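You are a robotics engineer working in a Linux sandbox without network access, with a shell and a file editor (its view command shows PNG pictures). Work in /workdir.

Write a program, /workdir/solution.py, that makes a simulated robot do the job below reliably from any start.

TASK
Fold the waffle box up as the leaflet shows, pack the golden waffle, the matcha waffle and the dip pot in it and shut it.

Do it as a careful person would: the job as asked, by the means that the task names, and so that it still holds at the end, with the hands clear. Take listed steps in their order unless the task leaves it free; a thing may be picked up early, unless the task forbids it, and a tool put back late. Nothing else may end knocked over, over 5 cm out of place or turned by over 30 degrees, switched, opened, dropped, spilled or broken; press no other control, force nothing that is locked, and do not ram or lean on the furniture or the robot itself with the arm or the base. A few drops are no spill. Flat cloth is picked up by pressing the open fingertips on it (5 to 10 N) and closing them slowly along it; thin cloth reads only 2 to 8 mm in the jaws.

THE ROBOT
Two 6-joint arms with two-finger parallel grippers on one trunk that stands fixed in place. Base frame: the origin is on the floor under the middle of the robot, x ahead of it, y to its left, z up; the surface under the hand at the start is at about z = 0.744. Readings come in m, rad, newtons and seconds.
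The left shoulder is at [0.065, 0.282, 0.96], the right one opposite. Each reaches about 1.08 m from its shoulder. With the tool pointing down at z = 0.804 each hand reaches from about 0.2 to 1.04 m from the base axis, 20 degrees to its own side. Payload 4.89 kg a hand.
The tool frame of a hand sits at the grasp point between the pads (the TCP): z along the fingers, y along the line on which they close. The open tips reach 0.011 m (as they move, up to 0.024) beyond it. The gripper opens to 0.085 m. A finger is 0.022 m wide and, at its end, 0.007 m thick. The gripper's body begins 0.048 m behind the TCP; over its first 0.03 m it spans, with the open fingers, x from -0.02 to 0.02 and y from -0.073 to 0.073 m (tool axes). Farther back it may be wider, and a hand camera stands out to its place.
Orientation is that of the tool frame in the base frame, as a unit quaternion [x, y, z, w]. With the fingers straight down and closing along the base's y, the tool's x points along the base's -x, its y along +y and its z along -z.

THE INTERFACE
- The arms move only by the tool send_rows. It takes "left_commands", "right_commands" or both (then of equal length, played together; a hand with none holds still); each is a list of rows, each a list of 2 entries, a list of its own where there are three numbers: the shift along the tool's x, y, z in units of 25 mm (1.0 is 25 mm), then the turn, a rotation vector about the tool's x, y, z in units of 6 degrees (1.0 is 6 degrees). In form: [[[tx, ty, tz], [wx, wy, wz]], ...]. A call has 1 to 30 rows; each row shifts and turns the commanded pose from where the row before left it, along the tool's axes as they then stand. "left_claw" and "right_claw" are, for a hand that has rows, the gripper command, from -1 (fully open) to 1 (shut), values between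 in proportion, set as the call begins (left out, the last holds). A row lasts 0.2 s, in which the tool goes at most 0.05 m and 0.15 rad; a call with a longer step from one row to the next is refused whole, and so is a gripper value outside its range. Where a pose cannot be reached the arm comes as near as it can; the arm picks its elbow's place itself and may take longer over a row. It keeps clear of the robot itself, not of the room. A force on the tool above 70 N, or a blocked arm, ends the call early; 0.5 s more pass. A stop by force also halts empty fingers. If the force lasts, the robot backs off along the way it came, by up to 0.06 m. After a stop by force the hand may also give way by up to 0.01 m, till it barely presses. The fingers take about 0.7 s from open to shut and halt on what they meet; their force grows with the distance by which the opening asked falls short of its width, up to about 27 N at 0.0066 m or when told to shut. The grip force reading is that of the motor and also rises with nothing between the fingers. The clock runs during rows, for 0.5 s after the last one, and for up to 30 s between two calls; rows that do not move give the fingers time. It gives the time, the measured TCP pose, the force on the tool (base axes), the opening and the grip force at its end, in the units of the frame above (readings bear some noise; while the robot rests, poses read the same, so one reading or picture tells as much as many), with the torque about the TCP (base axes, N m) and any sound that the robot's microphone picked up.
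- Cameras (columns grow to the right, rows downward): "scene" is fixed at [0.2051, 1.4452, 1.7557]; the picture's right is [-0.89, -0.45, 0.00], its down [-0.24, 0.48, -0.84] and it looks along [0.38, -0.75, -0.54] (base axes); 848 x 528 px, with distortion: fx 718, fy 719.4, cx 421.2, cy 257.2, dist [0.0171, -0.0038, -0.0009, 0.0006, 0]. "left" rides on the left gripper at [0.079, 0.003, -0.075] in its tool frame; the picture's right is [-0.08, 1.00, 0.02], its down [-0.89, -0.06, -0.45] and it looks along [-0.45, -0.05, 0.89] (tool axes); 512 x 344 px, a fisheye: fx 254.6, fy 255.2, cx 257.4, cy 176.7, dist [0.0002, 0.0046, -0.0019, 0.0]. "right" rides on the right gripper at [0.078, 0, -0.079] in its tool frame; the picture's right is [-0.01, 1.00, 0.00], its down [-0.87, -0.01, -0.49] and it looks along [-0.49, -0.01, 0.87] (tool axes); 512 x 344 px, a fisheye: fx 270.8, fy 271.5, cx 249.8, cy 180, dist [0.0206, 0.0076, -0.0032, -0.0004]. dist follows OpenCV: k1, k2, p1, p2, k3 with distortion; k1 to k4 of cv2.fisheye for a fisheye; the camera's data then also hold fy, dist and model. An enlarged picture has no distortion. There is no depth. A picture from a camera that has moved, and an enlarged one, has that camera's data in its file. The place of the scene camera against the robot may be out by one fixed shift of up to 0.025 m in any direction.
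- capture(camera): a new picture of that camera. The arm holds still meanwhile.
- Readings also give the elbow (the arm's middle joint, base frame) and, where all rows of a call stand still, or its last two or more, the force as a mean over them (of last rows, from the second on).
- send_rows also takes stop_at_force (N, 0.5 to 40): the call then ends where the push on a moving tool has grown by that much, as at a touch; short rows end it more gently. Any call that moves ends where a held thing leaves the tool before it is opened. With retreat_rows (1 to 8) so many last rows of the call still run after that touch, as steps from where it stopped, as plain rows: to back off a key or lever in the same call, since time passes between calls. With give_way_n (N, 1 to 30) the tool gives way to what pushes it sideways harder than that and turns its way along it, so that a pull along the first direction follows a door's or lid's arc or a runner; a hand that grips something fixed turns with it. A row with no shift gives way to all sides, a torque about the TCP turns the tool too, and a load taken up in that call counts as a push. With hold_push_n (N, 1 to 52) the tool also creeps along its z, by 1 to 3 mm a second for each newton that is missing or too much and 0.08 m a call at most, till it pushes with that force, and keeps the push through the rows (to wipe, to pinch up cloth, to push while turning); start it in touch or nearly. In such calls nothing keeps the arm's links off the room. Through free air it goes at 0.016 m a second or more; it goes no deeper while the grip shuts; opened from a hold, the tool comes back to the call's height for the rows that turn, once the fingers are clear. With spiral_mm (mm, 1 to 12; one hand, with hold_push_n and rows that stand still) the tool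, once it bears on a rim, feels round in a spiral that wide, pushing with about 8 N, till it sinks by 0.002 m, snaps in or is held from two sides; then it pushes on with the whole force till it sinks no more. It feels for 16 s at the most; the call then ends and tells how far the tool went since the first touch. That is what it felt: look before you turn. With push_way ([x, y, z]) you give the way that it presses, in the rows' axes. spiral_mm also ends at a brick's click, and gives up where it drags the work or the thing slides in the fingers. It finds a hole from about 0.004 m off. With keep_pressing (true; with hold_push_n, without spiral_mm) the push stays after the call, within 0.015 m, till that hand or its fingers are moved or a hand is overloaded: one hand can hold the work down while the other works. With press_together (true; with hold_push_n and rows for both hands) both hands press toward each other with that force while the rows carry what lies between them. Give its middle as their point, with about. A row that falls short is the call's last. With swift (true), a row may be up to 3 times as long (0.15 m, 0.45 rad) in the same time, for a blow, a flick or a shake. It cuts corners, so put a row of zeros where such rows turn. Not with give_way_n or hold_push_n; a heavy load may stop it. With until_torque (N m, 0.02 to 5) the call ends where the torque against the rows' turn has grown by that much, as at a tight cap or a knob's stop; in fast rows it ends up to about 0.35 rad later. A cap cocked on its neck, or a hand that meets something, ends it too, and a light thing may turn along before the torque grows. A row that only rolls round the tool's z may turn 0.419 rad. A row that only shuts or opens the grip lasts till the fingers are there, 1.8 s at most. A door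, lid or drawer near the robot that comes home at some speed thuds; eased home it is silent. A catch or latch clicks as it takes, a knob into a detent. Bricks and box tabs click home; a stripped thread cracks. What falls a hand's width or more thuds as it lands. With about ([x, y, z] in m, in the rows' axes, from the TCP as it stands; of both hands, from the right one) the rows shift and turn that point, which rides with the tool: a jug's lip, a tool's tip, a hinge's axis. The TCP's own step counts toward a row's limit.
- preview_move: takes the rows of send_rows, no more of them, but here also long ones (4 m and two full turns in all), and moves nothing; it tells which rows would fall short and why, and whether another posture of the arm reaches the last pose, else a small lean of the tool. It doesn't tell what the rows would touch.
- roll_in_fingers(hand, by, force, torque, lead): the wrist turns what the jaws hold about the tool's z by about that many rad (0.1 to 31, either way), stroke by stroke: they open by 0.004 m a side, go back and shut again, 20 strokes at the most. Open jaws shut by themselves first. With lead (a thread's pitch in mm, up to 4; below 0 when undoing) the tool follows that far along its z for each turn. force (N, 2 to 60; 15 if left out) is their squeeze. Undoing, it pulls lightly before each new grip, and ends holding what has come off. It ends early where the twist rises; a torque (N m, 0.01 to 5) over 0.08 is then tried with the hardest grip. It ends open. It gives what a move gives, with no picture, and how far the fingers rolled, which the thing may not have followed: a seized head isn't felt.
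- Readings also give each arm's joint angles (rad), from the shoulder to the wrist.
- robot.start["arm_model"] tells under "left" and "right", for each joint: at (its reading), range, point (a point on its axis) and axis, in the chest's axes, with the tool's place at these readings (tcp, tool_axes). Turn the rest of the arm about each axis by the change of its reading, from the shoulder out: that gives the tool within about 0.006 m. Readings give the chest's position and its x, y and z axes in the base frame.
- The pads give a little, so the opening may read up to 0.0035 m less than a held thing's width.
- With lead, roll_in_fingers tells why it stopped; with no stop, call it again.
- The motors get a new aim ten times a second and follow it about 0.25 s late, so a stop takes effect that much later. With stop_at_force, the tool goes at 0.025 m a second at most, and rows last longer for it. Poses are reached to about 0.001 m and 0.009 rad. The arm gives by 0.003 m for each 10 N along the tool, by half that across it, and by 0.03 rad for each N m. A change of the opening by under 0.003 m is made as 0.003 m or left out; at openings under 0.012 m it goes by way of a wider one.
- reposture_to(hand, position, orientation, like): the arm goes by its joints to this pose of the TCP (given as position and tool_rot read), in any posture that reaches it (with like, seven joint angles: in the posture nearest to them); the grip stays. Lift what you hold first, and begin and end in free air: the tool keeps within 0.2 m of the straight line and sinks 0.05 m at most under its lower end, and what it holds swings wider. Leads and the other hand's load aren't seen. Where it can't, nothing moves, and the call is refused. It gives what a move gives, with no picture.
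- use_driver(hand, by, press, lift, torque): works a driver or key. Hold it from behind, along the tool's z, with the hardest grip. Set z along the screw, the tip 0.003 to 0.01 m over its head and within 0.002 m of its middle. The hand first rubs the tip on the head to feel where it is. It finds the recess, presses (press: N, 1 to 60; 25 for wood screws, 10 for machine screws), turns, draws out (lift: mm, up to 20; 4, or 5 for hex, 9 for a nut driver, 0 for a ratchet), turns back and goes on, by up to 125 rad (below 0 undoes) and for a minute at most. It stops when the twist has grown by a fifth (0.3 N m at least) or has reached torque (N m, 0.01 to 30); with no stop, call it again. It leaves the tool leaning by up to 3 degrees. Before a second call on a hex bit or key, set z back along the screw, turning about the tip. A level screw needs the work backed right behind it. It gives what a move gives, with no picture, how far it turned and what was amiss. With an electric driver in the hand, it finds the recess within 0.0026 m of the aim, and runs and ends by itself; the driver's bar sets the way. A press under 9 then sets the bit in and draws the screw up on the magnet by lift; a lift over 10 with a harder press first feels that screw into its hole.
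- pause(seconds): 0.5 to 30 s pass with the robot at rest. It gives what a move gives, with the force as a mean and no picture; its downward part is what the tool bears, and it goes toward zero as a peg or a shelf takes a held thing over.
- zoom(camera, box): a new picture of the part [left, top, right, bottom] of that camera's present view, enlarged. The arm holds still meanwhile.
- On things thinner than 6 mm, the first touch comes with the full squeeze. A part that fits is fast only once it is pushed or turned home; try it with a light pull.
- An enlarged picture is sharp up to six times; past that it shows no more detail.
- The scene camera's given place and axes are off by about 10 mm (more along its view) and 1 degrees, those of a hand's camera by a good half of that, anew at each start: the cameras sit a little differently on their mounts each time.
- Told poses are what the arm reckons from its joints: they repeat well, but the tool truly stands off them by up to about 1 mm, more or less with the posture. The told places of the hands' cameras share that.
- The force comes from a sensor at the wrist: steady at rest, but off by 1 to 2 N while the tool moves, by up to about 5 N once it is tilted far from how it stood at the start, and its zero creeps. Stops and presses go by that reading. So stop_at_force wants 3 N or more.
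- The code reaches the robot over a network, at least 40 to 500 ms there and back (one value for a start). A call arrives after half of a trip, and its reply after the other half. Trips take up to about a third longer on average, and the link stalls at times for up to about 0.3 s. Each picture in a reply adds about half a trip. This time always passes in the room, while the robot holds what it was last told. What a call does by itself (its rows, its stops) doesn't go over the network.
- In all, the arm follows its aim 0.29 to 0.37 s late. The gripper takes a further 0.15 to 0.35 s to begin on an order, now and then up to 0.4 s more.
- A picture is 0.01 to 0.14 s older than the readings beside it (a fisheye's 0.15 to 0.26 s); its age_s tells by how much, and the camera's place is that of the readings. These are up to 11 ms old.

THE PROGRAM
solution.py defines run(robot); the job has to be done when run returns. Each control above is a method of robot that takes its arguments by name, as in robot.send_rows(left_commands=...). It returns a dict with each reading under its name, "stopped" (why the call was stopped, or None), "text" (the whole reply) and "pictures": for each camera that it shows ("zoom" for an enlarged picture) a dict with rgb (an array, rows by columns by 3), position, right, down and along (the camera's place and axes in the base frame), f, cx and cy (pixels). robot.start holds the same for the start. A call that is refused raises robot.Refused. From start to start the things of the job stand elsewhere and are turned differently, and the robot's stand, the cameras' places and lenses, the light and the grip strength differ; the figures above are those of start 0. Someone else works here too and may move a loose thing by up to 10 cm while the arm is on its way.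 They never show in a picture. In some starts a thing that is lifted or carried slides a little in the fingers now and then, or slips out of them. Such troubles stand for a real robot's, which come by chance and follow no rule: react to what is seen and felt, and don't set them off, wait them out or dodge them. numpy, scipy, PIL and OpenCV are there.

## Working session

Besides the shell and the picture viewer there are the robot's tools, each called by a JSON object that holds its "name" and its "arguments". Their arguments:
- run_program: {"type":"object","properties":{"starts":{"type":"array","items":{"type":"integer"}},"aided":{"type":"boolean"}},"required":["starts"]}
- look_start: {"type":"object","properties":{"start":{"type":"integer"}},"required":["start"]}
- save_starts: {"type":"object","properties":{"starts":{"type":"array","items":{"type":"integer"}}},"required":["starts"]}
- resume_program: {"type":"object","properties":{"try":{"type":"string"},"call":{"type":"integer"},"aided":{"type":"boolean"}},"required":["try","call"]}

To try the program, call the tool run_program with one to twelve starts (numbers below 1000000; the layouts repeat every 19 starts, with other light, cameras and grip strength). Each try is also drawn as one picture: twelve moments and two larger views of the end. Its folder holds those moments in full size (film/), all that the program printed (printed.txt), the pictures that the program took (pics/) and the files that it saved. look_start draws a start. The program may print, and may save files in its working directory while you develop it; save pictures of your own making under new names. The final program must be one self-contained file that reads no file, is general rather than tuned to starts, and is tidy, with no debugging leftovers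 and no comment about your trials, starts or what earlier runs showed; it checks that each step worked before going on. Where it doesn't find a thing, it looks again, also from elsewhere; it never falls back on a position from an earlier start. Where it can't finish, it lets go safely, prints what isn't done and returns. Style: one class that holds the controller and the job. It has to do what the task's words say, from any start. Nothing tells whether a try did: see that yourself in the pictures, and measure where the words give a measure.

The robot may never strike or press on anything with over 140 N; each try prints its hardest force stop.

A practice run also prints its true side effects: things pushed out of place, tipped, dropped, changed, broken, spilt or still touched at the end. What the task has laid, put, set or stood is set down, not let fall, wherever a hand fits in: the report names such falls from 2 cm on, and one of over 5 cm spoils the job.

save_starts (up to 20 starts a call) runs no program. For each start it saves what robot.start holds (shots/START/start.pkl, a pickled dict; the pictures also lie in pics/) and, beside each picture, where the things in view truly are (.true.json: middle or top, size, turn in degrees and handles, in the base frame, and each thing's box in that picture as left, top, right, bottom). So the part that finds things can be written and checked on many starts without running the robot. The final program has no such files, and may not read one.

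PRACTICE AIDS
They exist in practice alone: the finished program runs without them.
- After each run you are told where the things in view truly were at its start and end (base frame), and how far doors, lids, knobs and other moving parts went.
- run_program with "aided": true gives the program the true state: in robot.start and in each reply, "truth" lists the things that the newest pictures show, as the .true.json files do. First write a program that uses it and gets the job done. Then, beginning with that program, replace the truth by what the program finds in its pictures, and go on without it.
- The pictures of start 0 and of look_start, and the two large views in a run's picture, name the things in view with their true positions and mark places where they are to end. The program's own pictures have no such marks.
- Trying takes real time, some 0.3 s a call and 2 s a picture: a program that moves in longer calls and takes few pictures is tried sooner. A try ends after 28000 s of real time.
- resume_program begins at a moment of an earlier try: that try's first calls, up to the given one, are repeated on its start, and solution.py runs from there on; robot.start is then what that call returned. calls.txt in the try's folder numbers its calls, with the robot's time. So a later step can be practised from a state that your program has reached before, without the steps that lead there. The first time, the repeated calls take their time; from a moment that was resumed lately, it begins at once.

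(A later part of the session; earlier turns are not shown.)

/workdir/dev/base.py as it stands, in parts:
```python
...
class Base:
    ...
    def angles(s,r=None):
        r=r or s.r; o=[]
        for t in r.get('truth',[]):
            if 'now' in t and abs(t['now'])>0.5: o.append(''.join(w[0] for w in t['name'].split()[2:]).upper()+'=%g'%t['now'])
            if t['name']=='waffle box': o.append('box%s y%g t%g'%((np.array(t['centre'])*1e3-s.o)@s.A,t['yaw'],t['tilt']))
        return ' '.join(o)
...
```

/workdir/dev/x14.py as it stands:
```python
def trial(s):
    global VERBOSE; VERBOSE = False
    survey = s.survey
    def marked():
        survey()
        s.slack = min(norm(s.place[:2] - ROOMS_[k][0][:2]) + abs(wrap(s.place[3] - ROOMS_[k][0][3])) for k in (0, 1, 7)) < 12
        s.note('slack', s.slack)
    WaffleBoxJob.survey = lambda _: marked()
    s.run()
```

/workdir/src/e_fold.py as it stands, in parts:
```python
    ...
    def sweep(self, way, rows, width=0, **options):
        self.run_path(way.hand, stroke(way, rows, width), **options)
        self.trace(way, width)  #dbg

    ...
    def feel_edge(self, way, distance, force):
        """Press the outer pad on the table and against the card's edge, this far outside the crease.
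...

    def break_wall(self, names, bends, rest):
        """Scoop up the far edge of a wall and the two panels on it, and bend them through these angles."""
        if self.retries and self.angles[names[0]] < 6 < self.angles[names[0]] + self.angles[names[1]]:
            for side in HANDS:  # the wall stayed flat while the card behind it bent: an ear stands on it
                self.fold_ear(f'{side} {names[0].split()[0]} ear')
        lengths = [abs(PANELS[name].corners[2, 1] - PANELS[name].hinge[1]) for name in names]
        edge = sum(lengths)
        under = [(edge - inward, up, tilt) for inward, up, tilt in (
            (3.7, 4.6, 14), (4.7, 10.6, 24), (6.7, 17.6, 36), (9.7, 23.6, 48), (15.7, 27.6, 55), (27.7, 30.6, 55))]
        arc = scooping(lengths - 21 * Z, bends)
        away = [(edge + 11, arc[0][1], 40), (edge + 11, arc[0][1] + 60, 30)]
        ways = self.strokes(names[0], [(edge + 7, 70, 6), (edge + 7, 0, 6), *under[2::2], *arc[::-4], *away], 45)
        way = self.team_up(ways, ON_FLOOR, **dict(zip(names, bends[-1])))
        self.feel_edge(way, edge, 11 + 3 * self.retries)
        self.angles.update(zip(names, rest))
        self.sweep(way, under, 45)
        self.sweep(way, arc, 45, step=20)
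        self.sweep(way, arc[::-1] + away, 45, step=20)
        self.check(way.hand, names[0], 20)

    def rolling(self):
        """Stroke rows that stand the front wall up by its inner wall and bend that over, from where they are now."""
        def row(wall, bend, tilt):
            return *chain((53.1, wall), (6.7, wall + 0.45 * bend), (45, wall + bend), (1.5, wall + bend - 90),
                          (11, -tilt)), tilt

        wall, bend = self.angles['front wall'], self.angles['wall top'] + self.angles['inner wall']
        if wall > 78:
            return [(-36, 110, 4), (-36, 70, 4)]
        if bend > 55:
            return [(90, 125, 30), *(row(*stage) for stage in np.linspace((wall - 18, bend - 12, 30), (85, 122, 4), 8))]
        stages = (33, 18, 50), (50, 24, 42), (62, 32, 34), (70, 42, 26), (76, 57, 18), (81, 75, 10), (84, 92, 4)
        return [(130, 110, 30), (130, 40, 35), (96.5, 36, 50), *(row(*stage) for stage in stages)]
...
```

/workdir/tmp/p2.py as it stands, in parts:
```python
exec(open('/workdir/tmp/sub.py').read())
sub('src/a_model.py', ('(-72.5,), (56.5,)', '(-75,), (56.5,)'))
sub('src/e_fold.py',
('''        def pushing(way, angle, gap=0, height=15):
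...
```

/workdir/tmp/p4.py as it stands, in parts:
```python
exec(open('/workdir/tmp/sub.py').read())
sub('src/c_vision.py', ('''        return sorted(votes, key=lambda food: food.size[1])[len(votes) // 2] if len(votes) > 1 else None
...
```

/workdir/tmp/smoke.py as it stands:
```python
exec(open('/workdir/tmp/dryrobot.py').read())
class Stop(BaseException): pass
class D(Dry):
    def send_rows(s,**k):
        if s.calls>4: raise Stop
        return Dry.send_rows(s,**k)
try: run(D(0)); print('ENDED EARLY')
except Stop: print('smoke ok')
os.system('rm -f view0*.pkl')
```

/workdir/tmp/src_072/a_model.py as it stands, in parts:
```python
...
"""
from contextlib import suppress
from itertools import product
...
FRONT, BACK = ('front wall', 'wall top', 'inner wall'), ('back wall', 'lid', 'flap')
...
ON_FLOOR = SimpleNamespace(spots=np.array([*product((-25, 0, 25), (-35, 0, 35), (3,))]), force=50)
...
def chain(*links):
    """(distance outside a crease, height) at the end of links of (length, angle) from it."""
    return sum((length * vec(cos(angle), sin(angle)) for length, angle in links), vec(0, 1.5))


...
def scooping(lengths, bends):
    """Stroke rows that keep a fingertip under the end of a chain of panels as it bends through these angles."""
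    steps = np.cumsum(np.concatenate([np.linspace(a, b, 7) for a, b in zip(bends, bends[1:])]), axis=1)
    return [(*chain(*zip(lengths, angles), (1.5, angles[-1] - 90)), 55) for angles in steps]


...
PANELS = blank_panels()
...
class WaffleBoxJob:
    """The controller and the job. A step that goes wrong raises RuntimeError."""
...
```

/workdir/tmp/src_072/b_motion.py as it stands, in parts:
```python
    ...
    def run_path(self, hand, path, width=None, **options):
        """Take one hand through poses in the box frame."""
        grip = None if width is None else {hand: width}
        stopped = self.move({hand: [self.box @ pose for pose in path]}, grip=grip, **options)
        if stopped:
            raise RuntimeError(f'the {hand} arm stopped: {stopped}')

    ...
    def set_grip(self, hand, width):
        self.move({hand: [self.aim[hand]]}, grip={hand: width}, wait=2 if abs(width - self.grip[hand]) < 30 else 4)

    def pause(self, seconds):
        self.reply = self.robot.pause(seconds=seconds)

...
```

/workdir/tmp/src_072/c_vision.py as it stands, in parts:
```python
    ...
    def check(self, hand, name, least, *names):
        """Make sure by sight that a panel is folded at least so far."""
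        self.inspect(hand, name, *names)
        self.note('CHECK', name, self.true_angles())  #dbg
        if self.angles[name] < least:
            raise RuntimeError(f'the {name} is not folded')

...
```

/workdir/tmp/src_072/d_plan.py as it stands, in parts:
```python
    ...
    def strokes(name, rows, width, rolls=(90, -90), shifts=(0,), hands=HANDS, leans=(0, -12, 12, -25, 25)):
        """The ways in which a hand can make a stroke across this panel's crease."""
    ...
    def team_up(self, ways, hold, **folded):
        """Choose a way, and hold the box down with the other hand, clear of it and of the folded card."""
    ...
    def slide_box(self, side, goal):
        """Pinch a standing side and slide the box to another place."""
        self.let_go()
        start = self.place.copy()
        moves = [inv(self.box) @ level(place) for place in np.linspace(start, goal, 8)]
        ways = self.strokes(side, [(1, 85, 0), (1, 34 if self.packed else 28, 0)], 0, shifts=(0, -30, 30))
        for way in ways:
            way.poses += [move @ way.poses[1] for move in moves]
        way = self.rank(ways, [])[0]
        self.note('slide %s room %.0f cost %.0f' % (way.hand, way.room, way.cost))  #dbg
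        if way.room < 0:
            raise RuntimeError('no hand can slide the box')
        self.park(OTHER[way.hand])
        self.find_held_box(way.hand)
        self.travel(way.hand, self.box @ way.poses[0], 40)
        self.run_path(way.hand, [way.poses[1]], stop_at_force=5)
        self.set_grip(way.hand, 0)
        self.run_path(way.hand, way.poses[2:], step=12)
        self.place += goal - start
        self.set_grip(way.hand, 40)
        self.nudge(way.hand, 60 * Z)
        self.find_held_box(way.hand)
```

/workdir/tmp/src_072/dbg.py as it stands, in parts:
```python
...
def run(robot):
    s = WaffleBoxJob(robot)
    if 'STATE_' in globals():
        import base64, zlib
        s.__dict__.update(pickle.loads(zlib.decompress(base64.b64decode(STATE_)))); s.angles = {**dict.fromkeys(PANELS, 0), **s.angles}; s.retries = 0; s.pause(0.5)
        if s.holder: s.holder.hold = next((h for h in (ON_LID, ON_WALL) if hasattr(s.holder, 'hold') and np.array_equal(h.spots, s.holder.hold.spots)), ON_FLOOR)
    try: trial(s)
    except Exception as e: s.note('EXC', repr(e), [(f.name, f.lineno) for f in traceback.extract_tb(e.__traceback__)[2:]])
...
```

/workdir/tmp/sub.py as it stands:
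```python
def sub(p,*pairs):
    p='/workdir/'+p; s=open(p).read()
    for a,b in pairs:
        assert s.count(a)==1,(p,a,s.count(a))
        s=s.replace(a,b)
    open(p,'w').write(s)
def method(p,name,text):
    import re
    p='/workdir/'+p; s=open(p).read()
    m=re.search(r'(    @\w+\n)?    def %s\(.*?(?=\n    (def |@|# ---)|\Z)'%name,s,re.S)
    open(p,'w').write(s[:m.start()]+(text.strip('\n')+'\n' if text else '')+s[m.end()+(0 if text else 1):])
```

{"name": "run_program", "arguments": {"starts": [164,165,166,167,168,169,170,171,172,173,178,182]}}

```text
start 164: the simulator could not run this start; take another

start 165: the program ran to its end; ended at 2332 s after 870 calls; force stops 0; side effects: none; picture: runs/075_start165/film.png
truly, at the start (base frame, m): waffle box middle [0.849, -0.061, 0.75], turned 157.0 degrees; golden waffle middle [0.76, -0.608, 0.759], turned -118.0 degrees; waffle box inside top [0.848, -0.062, 0.752], turned 157.0 degrees; matcha waffle middle [0.646, -0.463, 0.759], turned -84.0 degrees; dip pot middle [0.882, -0.585, 0.761], turned 22.0 degrees; waffle box right back ear middle [0.7, -0.11, 0.75], turned to 0.0 degrees (shut 90.0, open 0.0); waffle box right side middle [0.74, -0.015, 0.75], turned to 0.0 degrees (shut 90.0, open 0.0); waffle box right lid wing middle [0.671, -0.208, 0.75], turned to 0.0 degrees (shut 90.0, open 0.0); waffle box right front ear middle [0.78, 0.079, 0.75], turned to -0.0 degrees (shut 90.0, open 0.0); waffle box back wall middle [0.809, -0.156, 0.75], turned to -0.0 degrees (shut 90.0, open 0.0); waffle box lid middle [0.771, -0.246, 0.75], turned to 0.0 degrees (shut 90.0, open 0.0)
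truly, at the end (base frame, m): waffle box middle [0.806, 0.089, 0.75], turned 168.0 degrees; golden waffle middle [0.855, 0.078, 0.762], turned -101.0 degrees; waffle box inside top [0.806, 0.087, 0.752], turned 168.0 degrees; matcha waffle middle [0.803, 0.086, 0.762], turned -102.0 degrees
truly, parts that move: waffle box right back ear turns from 90 (shut) to 0 (open) degrees: 0 at the start, -39.8 to 151.8 on the way, 89.5 at the end; waffle box right side turns from 90 (shut) to 0 (open) degrees: 0 at the start, 0 to 149.6 on the way, 89.7 at the end; waffle box right lid wing turns from 90 (shut) to 0 (open) degrees: 0 at the start, 0 to 160.6 on the way, 94.8 at the end; waffle box right front ear turns from 90 (shut) to 0 (open) degrees: -0 at the start, -39.9 to 144 on the way, 89.6 at the end; waffle box back wall turns from 90 (shut) to 0 (open) degrees: -0 at the start, -0 to 90.5 on the way, 87.6 at the end; waffle box lid turns from 90 (shut) to 0 (open) degrees: 0 at the start, 0 to 91.6 on the way, 91.6 at the end; waffle box front wall turns from 90 (shut) to 0 (open) degrees: -0 at the start, -0 to 90.5 on the way, 89.5 at the end; waffle box wall top turns from 90 (shut) to 0 (open) degrees: -0 at the start, -0 to 96.8 on the way, 81.1 at the end

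start 166: the simulator could not run this start; take another

start 167: the program ran to its end; ended at 2266 s after 835 calls; force stops 0; side effects: none; picture: runs/075_start167/film.png
truly, at the start (base frame, m): waffle box middle [0.809, 0.232, 0.736], turned 155.0 degrees; golden waffle middle [0.966, -0.262, 0.746], turned 3.0 degrees; waffle box inside top [0.808, 0.231, 0.738], turned 155.0 degrees; matcha waffle middle [0.824, -0.238, 0.746], turned 96.0 degrees; dip pot middle [0.939, -0.057, 0.746], turned -75.0 degrees; waffle box right back ear middle [0.659, 0.188, 0.736], turned to 0.0 degrees (shut 90.0, open 0.0); waffle box right side middle [0.701, 0.281, 0.736], turned to 0.0 degrees (shut 90.0, open 0.0); waffle box right lid wing middle [0.626, 0.091, 0.736], turned to 0.0 degrees (shut 90.0, open 0.0); waffle box back wall middle [0.766, 0.138, 0.736], turned to -0.0 degrees (shut 90.0, open 0.0); waffle box right front ear middle [0.744, 0.375, 0.736], turned to -0.0 degrees (shut 90.0, open 0.0); waffle box lid middle [0.725, 0.049, 0.736], turned to -0.0 degrees (shut 90.0, open 0.0); waffle box lid flap middle [0.686, -0.036, 0.736], turned to 0.0 degrees (shut 90.0, open 0.0); waffle box front wall middle [0.852, 0.326, 0.736], turned to -0.0 degrees (shut 90.0, open 0.0); waffle box wall top middle [0.864, 0.353, 0.736], turned to -0.0 degrees (shut 90.0, open 0.0); waffle box left back ear middle [0.873, 0.09, 0.736], turned to 0.0 degrees (shut 90.0, open 0.0); waffle box left lid wing middle [0.821, 0.002, 0.736], turned to 0.0 degrees (shut 90.0, open 0.0)
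truly, at the end (base frame, m): waffle box middle [0.718, 0.303, 0.736], turned -166.0 degrees; golden waffle middle [0.773, 0.313, 0.749], turned -76.0 degrees; waffle box inside top [0.718, 0.301, 0.738], turned -166.0 degrees; matcha waffle middle [0.732, 0.294, 0.749], turned 104.0 degrees; dip pot middle [0.682, 0.292, 0.749], turned -72.0 degrees
truly, parts that move: waffle box right back ear turns from 90 (shut) to 0 (open) degrees: 0 at the start, -36.6 to 151.2 on the way, 89.5 at the end; waffle box right side turns from 90 (shut) to 0 (open) degrees: 0 at the start, 0 to 148.8 on the way, 90.3 at the end; waffle box right lid wing turns from 90 (shut) to 0 (open) degrees: 0 at the start, 0 to 163.3 on the way, 96.3 at the end; waffle box back wall turns from 90 (shut) to 0 (open) degrees: -0 at the start, -0.2 to 90.5 on the way, 87.7 at the end; waffle box right front ear turns from 90 (shut) to 0 (open) degrees: -0 at the start, -36.6 to 146.1 on the way, 89.6 at the end; waffle box lid turns from 90 (shut) to 0 (open) degrees: -0 at the start, -0.1 to 93 on the way, 93 at the end; waffle box lid flap turns from 90 (shut) to 0 (open) degrees: 0 at the start, 0 to 113.2 on the way, 86.8 at the end; waffle box front wall turns from 90 (shut) to 0 (open) degrees: -0 at the start, -0 to 90.5 on the way, 89.5 at the end

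start 168: the simulator could not run this start; take another

start 169: the simulator could not run this start; take another

start 170: the simulator could not run this start; take another

start 171: the program ran to its end; ended at 1581 s after 482 calls; force stops 0; side effects: none; picture: runs/075_start171/film.png
truly, at the start (base frame, m): waffle box middle [0.749, 0.22, 0.745], turned -37.0 degrees; golden waffle middle [0.756, -0.267, 0.753], turned 115.0 degrees; waffle box inside top [0.75, 0.221, 0.747], turned -37.0 degrees; matcha waffle middle [0.92, -0.294, 0.753], turned 57.0 degrees; dip pot middle [0.829, -0.084, 0.756], turned 126.0 degrees; waffle box left front ear middle [0.593, 0.209, 0.745], turned to -0.0 degrees (shut 90.0, open 0.0); waffle box left side middle [0.655, 0.291, 0.745], turned to -0.0 degrees (shut 90.0, open 0.0); waffle box front wall middle [0.687, 0.137, 0.745], turned to -0.0 degrees (shut 90.0, open 0.0); waffle box wall top middle [0.669, 0.114, 0.745], turned to -0.0 degrees (shut 90.0, open 0.0); waffle box inner wall middle [0.651, 0.09, 0.745], turned to -0.0 degrees (shut 90.0, open 0.0); waffle box left back ear middle [0.717, 0.373, 0.745], turned to 0.0 degrees (shut 90.0, open 0.0); waffle box back wall middle [0.812, 0.302, 0.745], turned to -0.0 degrees (shut 90.0, open 0.0); waffle box right front ear middle [0.781, 0.067, 0.745], turned to -0.0 degrees (shut 90.0, open 0.0); waffle box right side middle [0.843, 0.148, 0.745], turned to -0.0 degrees (shut 90.0, open 0.0); waffle box right back ear middle [0.905, 0.23, 0.745], turned to 0.0 degrees (shut 90.0, open 0.0); waffle box left lid wing middle [0.787, 0.447, 0.745], turned to 0.0 degrees (shut 90.0, open 0.0)
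truly, at the end (base frame, m): waffle box middle [0.739, 0.153, 0.745], turned 13.0 degrees; golden waffle middle [0.756, -0.267, 0.753], turned 115.0 degrees; waffle box inside top [0.739, 0.155, 0.747], turned 13.0 degrees; matcha waffle middle [0.92, -0.294, 0.753], turned 57.0 degrees; dip pot middle [0.829, -0.084, 0.756], turned 126.0 degrees; waffle box wall top middle [0.756, 0.082, 0.799], turned to 80.5 degrees (shut 90.0, open 0.0); waffle box inner wall middle [0.756, 0.086, 0.773], turned to 98.6 degrees (shut 90.0, open 0.0); waffle box front wall middle [0.757, 0.079, 0.772], turned to 89.6 degrees (shut 90.0, open 0.0); waffle box right front ear middle [0.817, 0.096, 0.772], turned to 89.6 degrees (shut 90.0, open 0.0); waffle box right side middle [0.828, 0.175, 0.772], turned to 90.4 degrees (shut 90.0, open 0.0); waffle box right back ear middle [0.783, 0.239, 0.772], turned to 90.7 degrees (shut 90.0, open 0.0); waffle box left side middle [0.651, 0.132, 0.772], turned to 91.4 degrees (shut 90.0, open 0.0); waffle box left back ear middle [0.663, 0.209, 0.771], turned to 92.3 degrees (shut 90.0, open 0.0); waffle box back wall middle [0.716, 0.254, 0.745], turned to -0.0 degrees (shut 90.0, open 0.0); waffle box lid middle [0.694, 0.347, 0.765], turned to 15.9 degrees (shut 90.0, open 0.0); waffle box right lid wing middle [0.797, 0.374, 0.766], turned to 0.1 degrees (shut 90.0, open 0.0)
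truly, parts that move: waffle box left front ear turns from 90 (shut) to 0 (open) degrees: -0 at the start, -38.3 to 144.7 on the way, 89.6 at the end; waffle box left side turns from 90 (shut) to 0 (open) degrees: -0 at the start, -0 to 149.3 on the way, 91.4 at the end; waffle box front wall turns from 90 (shut) to 0 (open) degrees: -0 at the start, -0 to 90.5 on the way, 89.6 at the end; waffle box wall top turns from 90 (shut) to 0 (open) degrees: -0 at the start, -0 to 90.5 on the way, 80.5 at the end; waffle box inner wall turns from 90 (shut) to 0 (open) degrees: -0 at the start, -0 to 109.8 on the way, 98.6 at the end; waffle box left back ear turns from 90 (shut) to 0 (open) degrees: 0 at the start, -38.3 to 154.6 on the way, 92.3 at the end; waffle box back wall turns from 90 (shut) to 0 (open) degrees: -0 at the start, -0.5 to 0.1 on the way, -0 at the end; waffle box right front ear turns from 90 (shut) to 0 (open) degrees: -0 at the start, -30.9 to 145.2 on the way, 89.6 at the end
Gave up because the back wall is not folded. Not done: break wall (back wall, lid, flap); fold up (left wing); fold up (right wing); fold up (flap); pack (golden waffle); push aside (golden waffle); pack (matcha waffle); push aside (matcha waffle); pack (dip pot); draw in (dip pot); raise lid (back wall, lid, flap); shut (back wall, lid, flap).

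start 172: the program ran to its end; ended at 1737 s after 558 calls; force stops 0; side effects: none; picture: runs/075_start172/film.png
truly, at the start (base frame, m): waffle box middle [0.839, 0.011, 0.742], turned 169.0 degrees; golden waffle middle [0.869, -0.385, 0.75], turned -44.0 degrees; waffle box inside top [0.839, 0.009, 0.744], turned 169.0 degrees; matcha waffle middle [0.648, -0.347, 0.75], turned 113.0 degrees; dip pot middle [0.958, -0.382, 0.753], turned 70.0 degrees; waffle box right side middle [0.723, 0.034, 0.742], turned to -0.0 degrees (shut 90.0, open 0.0); waffle box right front ear middle [0.743, 0.134, 0.742], turned to -0.0 degrees (shut 90.0, open 0.0); waffle box right back ear middle [0.704, -0.067, 0.742], turned to 0.0 degrees (shut 90.0, open 0.0); waffle box right lid wing middle [0.695, -0.169, 0.742], turned to 0.0 degrees (shut 90.0, open 0.0); waffle box front wall middle [0.859, 0.112, 0.742], turned to -0.0 degrees (shut 90.0, open 0.0); waffle box wall top middle [0.865, 0.142, 0.742], turned to -0.0 degrees (shut 90.0, open 0.0); waffle box inner wall middle [0.87, 0.171, 0.742], turned to -0.0 degrees (shut 90.0, open 0.0); waffle box back wall middle [0.819, -0.09, 0.742], turned to -0.0 degrees (shut 90.0, open 0.0); waffle box lid flap middle [0.782, -0.278, 0.742], turned to 0.0 degrees (shut 90.0, open 0.0)
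truly, at the end (base frame, m): waffle box middle [0.698, 0.162, 0.742], turned 169.0 degrees; golden waffle middle [0.869, -0.385, 0.75], turned -44.0 degrees; waffle box inside top [0.698, 0.16, 0.744], turned 169.0 degrees; matcha waffle middle [0.648, -0.347, 0.75], turned 113.0 degrees; dip pot middle [0.958, -0.382, 0.753], turned 70.0 degrees; waffle box wall top middle [0.712, 0.234, 0.796], turned to 81.4 degrees (shut 90.0, open 0.0); waffle box inner wall middle [0.711, 0.231, 0.77], turned to 97.7 degrees (shut 90.0, open 0.0); waffle box front wall middle [0.712, 0.238, 0.769], turned to 89.5 degrees (shut 90.0, open 0.0); waffle box right side middle [0.609, 0.179, 0.769], turned to 91.4 degrees (shut 90.0, open 0.0); waffle box right back ear middle [0.625, 0.103, 0.768], turned to 92.5 degrees (shut 90.0, open 0.0); waffle box left side middle [0.788, 0.145, 0.769], turned to 91.4 degrees (shut 90.0, open 0.0); waffle box left back ear middle [0.746, 0.08, 0.768], turned to 92.7 degrees (shut 90.0, open 0.0); waffle box back wall middle [0.679, 0.061, 0.742], turned to 0.2 degrees (shut 90.0, open 0.0); waffle box lid middle [0.662, -0.033, 0.761], turned to 14.9 degrees (shut 90.0, open 0.0); waffle box right lid wing middle [0.556, -0.017, 0.762], turned to -0.0 degrees (shut 90.0, open 0.0); waffle box left lid wing middle [0.767, -0.056, 0.762], turned to 0.0 degrees (shut 90.0, open 0.0)
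truly, parts that move: waffle box right side turns from 90 (shut) to 0 (open) degrees: -0 at the start, -0 to 149.3 on the way, 91.4 at the end; waffle box right front ear turns from 90 (shut) to 0 (open) degrees: -0 at the start, -38.3 to 146.2 on the way, 89.6 at the end; waffle box right back ear turns from 90 (shut) to 0 (open) degrees: 0 at the start, -38.3 to 154.5 on the way, 92.5 at the end; waffle box right lid wing turns from 90 (shut) to 0 (open) degrees: 0 at the start, 0 to 0 on the way, -0 at the end; waffle box front wall turns from 90 (shut) to 0 (open) degrees: -0 at the start, -0 to 90.5 on the way, 89.5 at the end; waffle box wall top turns from 90 (shut) to 0 (open) degrees: -0 at the start, -0 to 97.1 on the way, 81.4 at the end; waffle box inner wall turns from 90 (shut) to 0 (open) degrees: -0 at the start, -0 to 109.1 on the way, 97.7 at the end; waffle box back wall turns from 90 (shut) to 0 (open) degrees: -0 at the start, -0.2 to 0.5 on the way, 0.2 at the end
Gave up because the back wall is not folded. Not done: break wall (back wall, lid, flap); fold up (right wing); fold up (left wing); fold up (flap); pack (golden waffle); push aside (golden waffle); pack (matcha waffle); push aside (matcha waffle); pack (dip pot); draw in (dip pot); raise lid (back wall, lid, flap); shut (back wall, lid, flap).

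start 173: the program ran to its end; ended at 2288 s after 863 calls; force stops 0; side effects: none; picture: runs/075_start173/film.png
truly, at the start (base frame, m): waffle box middle [0.812, 0.155, 0.75], turned 7.0 degrees; golden waffle middle [1.043, 0.084, 0.758], turned -103.0 degrees; waffle box inside top [0.812, 0.157, 0.751], turned 7.0 degrees; matcha waffle middle [0.925, -0.134, 0.758], turned -170.0 degrees; dip pot middle [1.045, -0.147, 0.76], turned 116.0 degrees; waffle box left back ear middle [0.683, 0.243, 0.75], turned to 0.0 degrees (shut 90.0, open 0.0); waffle box left lid wing middle [0.681, 0.346, 0.75], turned to 0.0 degrees (shut 90.0, open 0.0); waffle box left side middle [0.695, 0.141, 0.75], turned to -0.0 degrees (shut 90.0, open 0.0); waffle box back wall middle [0.8, 0.258, 0.75], turned to -0.0 degrees (shut 90.0, open 0.0); waffle box lid middle [0.788, 0.355, 0.75], turned to 0.0 degrees (shut 90.0, open 0.0); waffle box left front ear middle [0.707, 0.039, 0.75], turned to -0.0 degrees (shut 90.0, open 0.0); waffle box lid flap middle [0.777, 0.448, 0.75], turned to 0.0 degrees (shut 90.0, open 0.0); waffle box front wall middle [0.824, 0.053, 0.75], turned to -0.0 degrees (shut 90.0, open 0.0); waffle box right lid wing middle [0.894, 0.371, 0.75], turned to 0.0 degrees (shut 90.0, open 0.0)
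truly, at the end (base frame, m): 
truly, parts that move: waffle box left back ear turns from 90 (shut) to 0 (open) degrees: 0 at the start, -35.5 to 149.7 on the way, 89.5 at the end; waffle box left lid wing turns from 90 (shut) to 0 (open) degrees: 0 at the start, 0 to 160 on the way, 93.1 at the end; waffle box left side turns from 90 (shut) to 0 (open) degrees: -0 at the start, -0 to 148.5 on the way, 89.9 at the end; waffle box back wall turns from 90 (shut) to 0 (open) degrees: -0 at the start, -0.4 to 90.5 on the way, 87.5 at the end; waffle box lid turns from 90 (shut) to 0 (open) degrees: 0 at the start, 0 to 90.7 on the way, 90.7 at the end; waffle box left front ear turns from 90 (shut) to 0 (open) degrees: -0 at the start, -35.5 to 147.2 on the way, 89.6 at the end; waffle box lid flap turns from 90 (shut) to 0 (open) degrees: 0 at the start, 0 to 116 on the way, 88.8 at the end; waffle box front wall turns from 90 (shut) to 0 (open) degrees: -0 at the start, -0 to 90.5 on the way, 89.5 at the end

start 178: the simulator could not run this start; take another

start 182: the program ran to its end; ended at 2296 s after 910 calls; force stops 0; side effects: none; picture: runs/075_start182/film.png
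truly, at the start (base frame, m): waffle box middle [0.76, 0.197, 0.735], turned 12.0 degrees; golden waffle middle [0.673, -0.162, 0.743], turned 104.0 degrees; waffle box inside top [0.76, 0.199, 0.736], turned 12.0 degrees; matcha waffle middle [0.763, -0.077, 0.743], turned 111.0 degrees; dip pot middle [1.067, -0.292, 0.745], turned -13.0 degrees; waffle box left back ear middle [0.624, 0.274, 0.735], turned to 0.0 degrees (shut 90.0, open 0.0); waffle box left side middle [0.645, 0.173, 0.735], turned to -0.0 degrees (shut 90.0, open 0.0); waffle box left lid wing middle [0.614, 0.376, 0.735], turned to 0.0 degrees (shut 90.0, open 0.0); waffle box back wall middle [0.74, 0.298, 0.735], turned to -0.0 degrees (shut 90.0, open 0.0); waffle box left front ear middle [0.666, 0.073, 0.735], turned to -0.0 degrees (shut 90.0, open 0.0); waffle box lid middle [0.72, 0.394, 0.735], turned to 0.0 degrees (shut 90.0, open 0.0); waffle box front wall middle [0.781, 0.096, 0.735], turned to -0.0 degrees (shut 90.0, open 0.0); waffle box wall top middle [0.787, 0.067, 0.735], turned to -0.0 degrees (shut 90.0, open 0.0); waffle box inner wall middle [0.793, 0.038, 0.735], turned to -0.0 degrees (shut 90.0, open 0.0); waffle box right back ear middle [0.855, 0.321, 0.735], turned to 0.0 degrees (shut 90.0, open 0.0); waffle box right side middle [0.876, 0.221, 0.735], turned to -0.0 degrees (shut 90.0, open 0.0)
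truly, at the end (base frame, m): 
truly, parts that move: waffle box left back ear turns from 90 (shut) to 0 (open) degrees: 0 at the start, -32.2 to 149.7 on the way, 89.5 at the end; waffle box left side turns from 90 (shut) to 0 (open) degrees: -0 at the start, -0 to 147.8 on the way, 90.1 at the end; waffle box left lid wing turns from 90 (shut) to 0 (open) degrees: 0 at the start, -0.1 to 161.6 on the way, 95.7 at the end; waffle box back wall turns from 90 (shut) to 0 (open) degrees: -0 at the start, -0 to 90.5 on the way, 87.5 at the end; waffle box left front ear turns from 90 (shut) to 0 (open) degrees: -0 at the start, -32.3 to 145.1 on the way, 89.6 at the end; waffle box lid turns from 90 (shut) to 0 (open) degrees: 0 at the start, 0 to 91.4 on the way, 91.4 at the end; waffle box front wall turns from 90 (shut) to 0 (open) degrees: -0 at the start, -0 to 90.6 on the way, 89.5 at the end; waffle box wall top turns from 90 (shut) to 0 (open) degrees: -0 at the start, -0 to 97.2 on the way, 84.6 at the end
```

```bash
cd /workdir; grep -E "TROUBLE|EXC|slack True" runs/075_start*/log.txt | cut -c10-150; cat runs/075_start*/printed.txt | cut -c1-200
```

```text
start164/log.txt:905 TROUBLE the back wall is not folded
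start169/log.txt:2161 TROUBLE the dip pot has moved
start171/log.txt:127 slack True
start171/log.txt:932 TROUBLE the back wall is not folded
start171/log.txt:1055 TROUBLE the back wall is not folded
start171/log.txt:1344 TROUBLE the back wall is not folded
start171/log.txt:1568 TROUBLE the back wall is not folded
start172/log.txt:139 slack True
start172/log.txt:962 TROUBLE the back wall is not folded
start172/log.txt:1311 TROUBLE the back wall is not folded
start172/log.txt:1520 TROUBLE the back wall is not folded
start172/log.txt:1725 TROUBLE the back wall is not folded
start178/log.txt:121 slack True
start178/log.txt:1158 TROUBLE the back wall is not folded
start178/log.txt:1462 TROUBLE the back wall is not folded
start178/log.txt:1820 TROUBLE the back wall is not folded
start178/log.txt:2124 TROUBLE the back wall is not folded
Gave up because the back wall is not folded. Not done: break wall (back wall, lid, flap); fold up (left wing); fold up (right wing); fold up (flap); pack (golden waffle); push aside (golden waffle); p
Gave up because the back wall is not folded. Not done: break wall (back wall, lid, flap); fold up (right wing); fold up (left wing); fold up (flap); pack (golden waffle); push aside (golden waffle); p
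Gave up because the back wall is not folded. Not done: break wall (back wall, lid, flap); fold up (left wing); fold up (right wing); fold up (flap); pack (golden waffle); push aside (golden waffle); p
```

```bash
cd /workdir && for n in 164 166 168 169 170 178; do echo "== $n $(ls runs/075_start$n | grep -v view | tr '\n' ' ')"; tail -n 3 runs/075_start$n/log.txt | cut -c1-120; done; df -h /workdir /tmp | cat; du -sh runs; free -g | head -2
```

```text
== 164 calls.txt film film.png log.txt pics printed.txt solution.py 
2235 CHECK lid 
2246 resync left [ 0.7  0.5 -2.1] 0.005
2252 resync right [-0.9  0.6  1.2] 0.009
== 166 log.txt pics printed.txt solution.py 
2399 68 l at [ 1.4 41.1 56.6] err [ 1.4 -0.1  1.3] F [0.9 1.7 0.9] w74.8  
2407 in r at [ -0.2 -75.   59.2] err [-0.1 -0.7  0.1] F [ 0.2 -0.2 -0.9] w0.0  
2407 in l at [ 1.8 40.  46.4] err [1.8 0.3 0.7] F [0.1 1.8 2.4] w74.8  
== 168 calls.txt film film.png log.txt pics printed.txt solution.py 
2408 box 0.66 0.66 0.66 0.66  BW 89/? L 91/?
2408 CHECK lid 
2427 resync right [-1.4  0.2 -1.8] 0.009
== 169 log.txt pics printed.txt solution.py 
2444 box 0.74 0.75 0.74 0.74  BW 34/? L 10/?
2453 view 95 left
2453 box 0.74 0.73 0.72 0.74  BW 34/? L 10/?
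== 170 log.txt pics printed.txt solution.py 
2282 box 0.73 0.72 0.72 0.73  BW 35/? L 8/?
2290 view 91 left
2290 box 0.70 0.69 0.68 0.70  BW 35/? L 8/?
== 178 log.txt pics printed.txt solution.py 
2124 box 0.56 0.56 0.61 0.56  BW 1/? L 13/?
2124 CHECK back wall 
2124 TROUBLE the back wall is not folded
Filesystem      Size  Used Avail Use% Mounted on
/dev/vda        252G  8.2G   74G  11% /
/dev/vda        252G  8.2G   74G  11% /
6.5G	runs
               total        used        free      shared  buff/cache   available
Mem:               3           0           2           0           0           3
```

```bash
cd /workdir
python3 - <<'E'
exec(open('/workdir/tmp/sub.py').read())
method('src/e_fold.py','break_wall','''    def break_wall(self, names, bends, rest):
        """Scoop up the far edge of a wall and the two panels on it, and bend them through these angles.

        If the lid's crease has given way instead of the back wall's, pinch the flap and pull the wall up.
        """
        lengths = [abs(PANELS[name].corners[2, 1] - PANELS[name].hinge[1]) for name in names]
        edge = sum(lengths)
        under = [(edge - inward, up, tilt) for inward, up, tilt in (
            (3.7, 4.6, 14), (4.7, 10.6, 24), (6.7, 17.6, 36), (9.7, 23.6, 48), (15.7, 27.6, 55), (27.7, 30.6, 55))]
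        arc = scooping(lengths - 21 * Z, bends)
        limp = names == BACK and self.angles['back wall'] < 7 < self.angles['back wall'] + self.angles['lid']
        if limp:
            slopes = np.linspace((2, 24, 35), (88, 122, 100), 14)
            arc = [(*chain(*zip(lengths - 17 * Z, angles)), 90 - angles[2]) for angles in slopes]
        away = [(edge + 11, arc[0][1], 40), (edge + 11, arc[0][1] + 60, 30)]
        ways = self.strokes(names[0], [(edge + 7, 70, 6), (edge + 7, 0, 6), *under[2::2], *arc[::-4], *away], 45)
        way = self.team_up(ways, ON_FLOOR, **dict(zip(names, bends[-1])))
        self.feel_edge(way, edge, 11 + 3 * self.retries)
        self.angles.update(zip(names, rest))
        self.sweep(way, under, 45)
        if limp:
            self.sweep(way, arc[:1], wait=6)
            for k in range(0, 14, 2): self.sweep(way, arc[k:k + 2], step=20); self.log('H', self.holder.hand)  #dbg
            self.sweep(way, arc[::-1], step=20)  #dbg
            self.sweep(way, arc + arc[::-1], step=20)
            self.sweep(way, arc[:1], 45, wait=6)
            self.sweep(way, away, 45, step=20)
        else:
            self.sweep(way, arc, 45, step=20)
            self.sweep(way, arc[::-1] + away, 45, step=20)
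        self.check(way.hand, names[0], 17)
''')
sub('dev/x14.py',("(0, 1, 7)","(0, 1, 4, 9)"))
E
sed -n '/def break_wall/,/def roll_front/p' src/e_fold.py | tail -22 | head -10; ./build.sh dev/x14.py && python3 tmp/smoke.py
```

```text
            self.sweep(way, arc[:1], 45, wait=6)
            self.sweep(way, away, 45, step=20)
        else:
            self.sweep(way, arc, 45, step=20)
            self.sweep(way, arc[::-1] + away, 45, step=20)
        self.check(way.hand, names[0], 17)

    def rolling(self):
        """Stroke rows that stand the front wall up by its inner wall and bend that over, from where they are now."""
        def row(wall, bend, tilt):
smoke ok
```

```bash
cd /workdir && python3 - <<'E'
exec(open('/workdir/tmp/sub.py').read())
t=open('src/e_fold.py').read()
a=t.index("            self.sweep(way, arc[:1], wait=6)"); b=t.index("        else:\n            self.sweep(way, arc, 45, step=20)")
t=t[:a]+"""            self.sweep(way, arc[:1])
            with self.pinching(way.hand):
                self.sweep(way, arc + arc[:2:-1], step=20)
            self.sweep(way, away[1:], 45, step=20)
"""+t[b:]
open('src/e_fold.py','w').write(t)
sub('src/a_model.py',("from contextlib import suppress","from contextlib import contextmanager, suppress"))
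sub('src/b_motion.py',("""    def pause(self, seconds):""",'''    @contextmanager
    def pinching(self, hand):
        """Shut the jaws on card, and open them again whatever happens."""
        width = self.grip[hand]
        self.set_grip(hand, 0)
        try:
            yield
        finally:
            self.set_grip(hand, width)

    def pause(self, seconds):'''))
sub('src/d_plan.py',("""        self.set_grip(way.hand, 0)
        self.run_path(way.hand, way.poses[2:], step=12)
        self.place += goal - start
        self.set_grip(way.hand, 40)
""","""        with self.pinching(way.hand):
            self.run_path(way.hand, way.poses[2:], step=12)
        self.place += goal - start
"""))
sub('dev/x14.py',("    s.run()","""    sweep = WaffleBoxJob.sweep
    def split(s, way, rows, width=0, **o):
        rows = list(rows)
        if len(rows) != 25: return sweep(s, way, rows, width, **o)
        for k in range(0, 25, 2): sweep(s, way, rows[k:k + 2], width, **o); s.log('H', s.holder.hand)
    WaffleBoxJob.sweep = split
    s.run()"""))
E
./build.sh dev/x14.py && python3 tmp/smoke.py
```

```text
smoke ok
```

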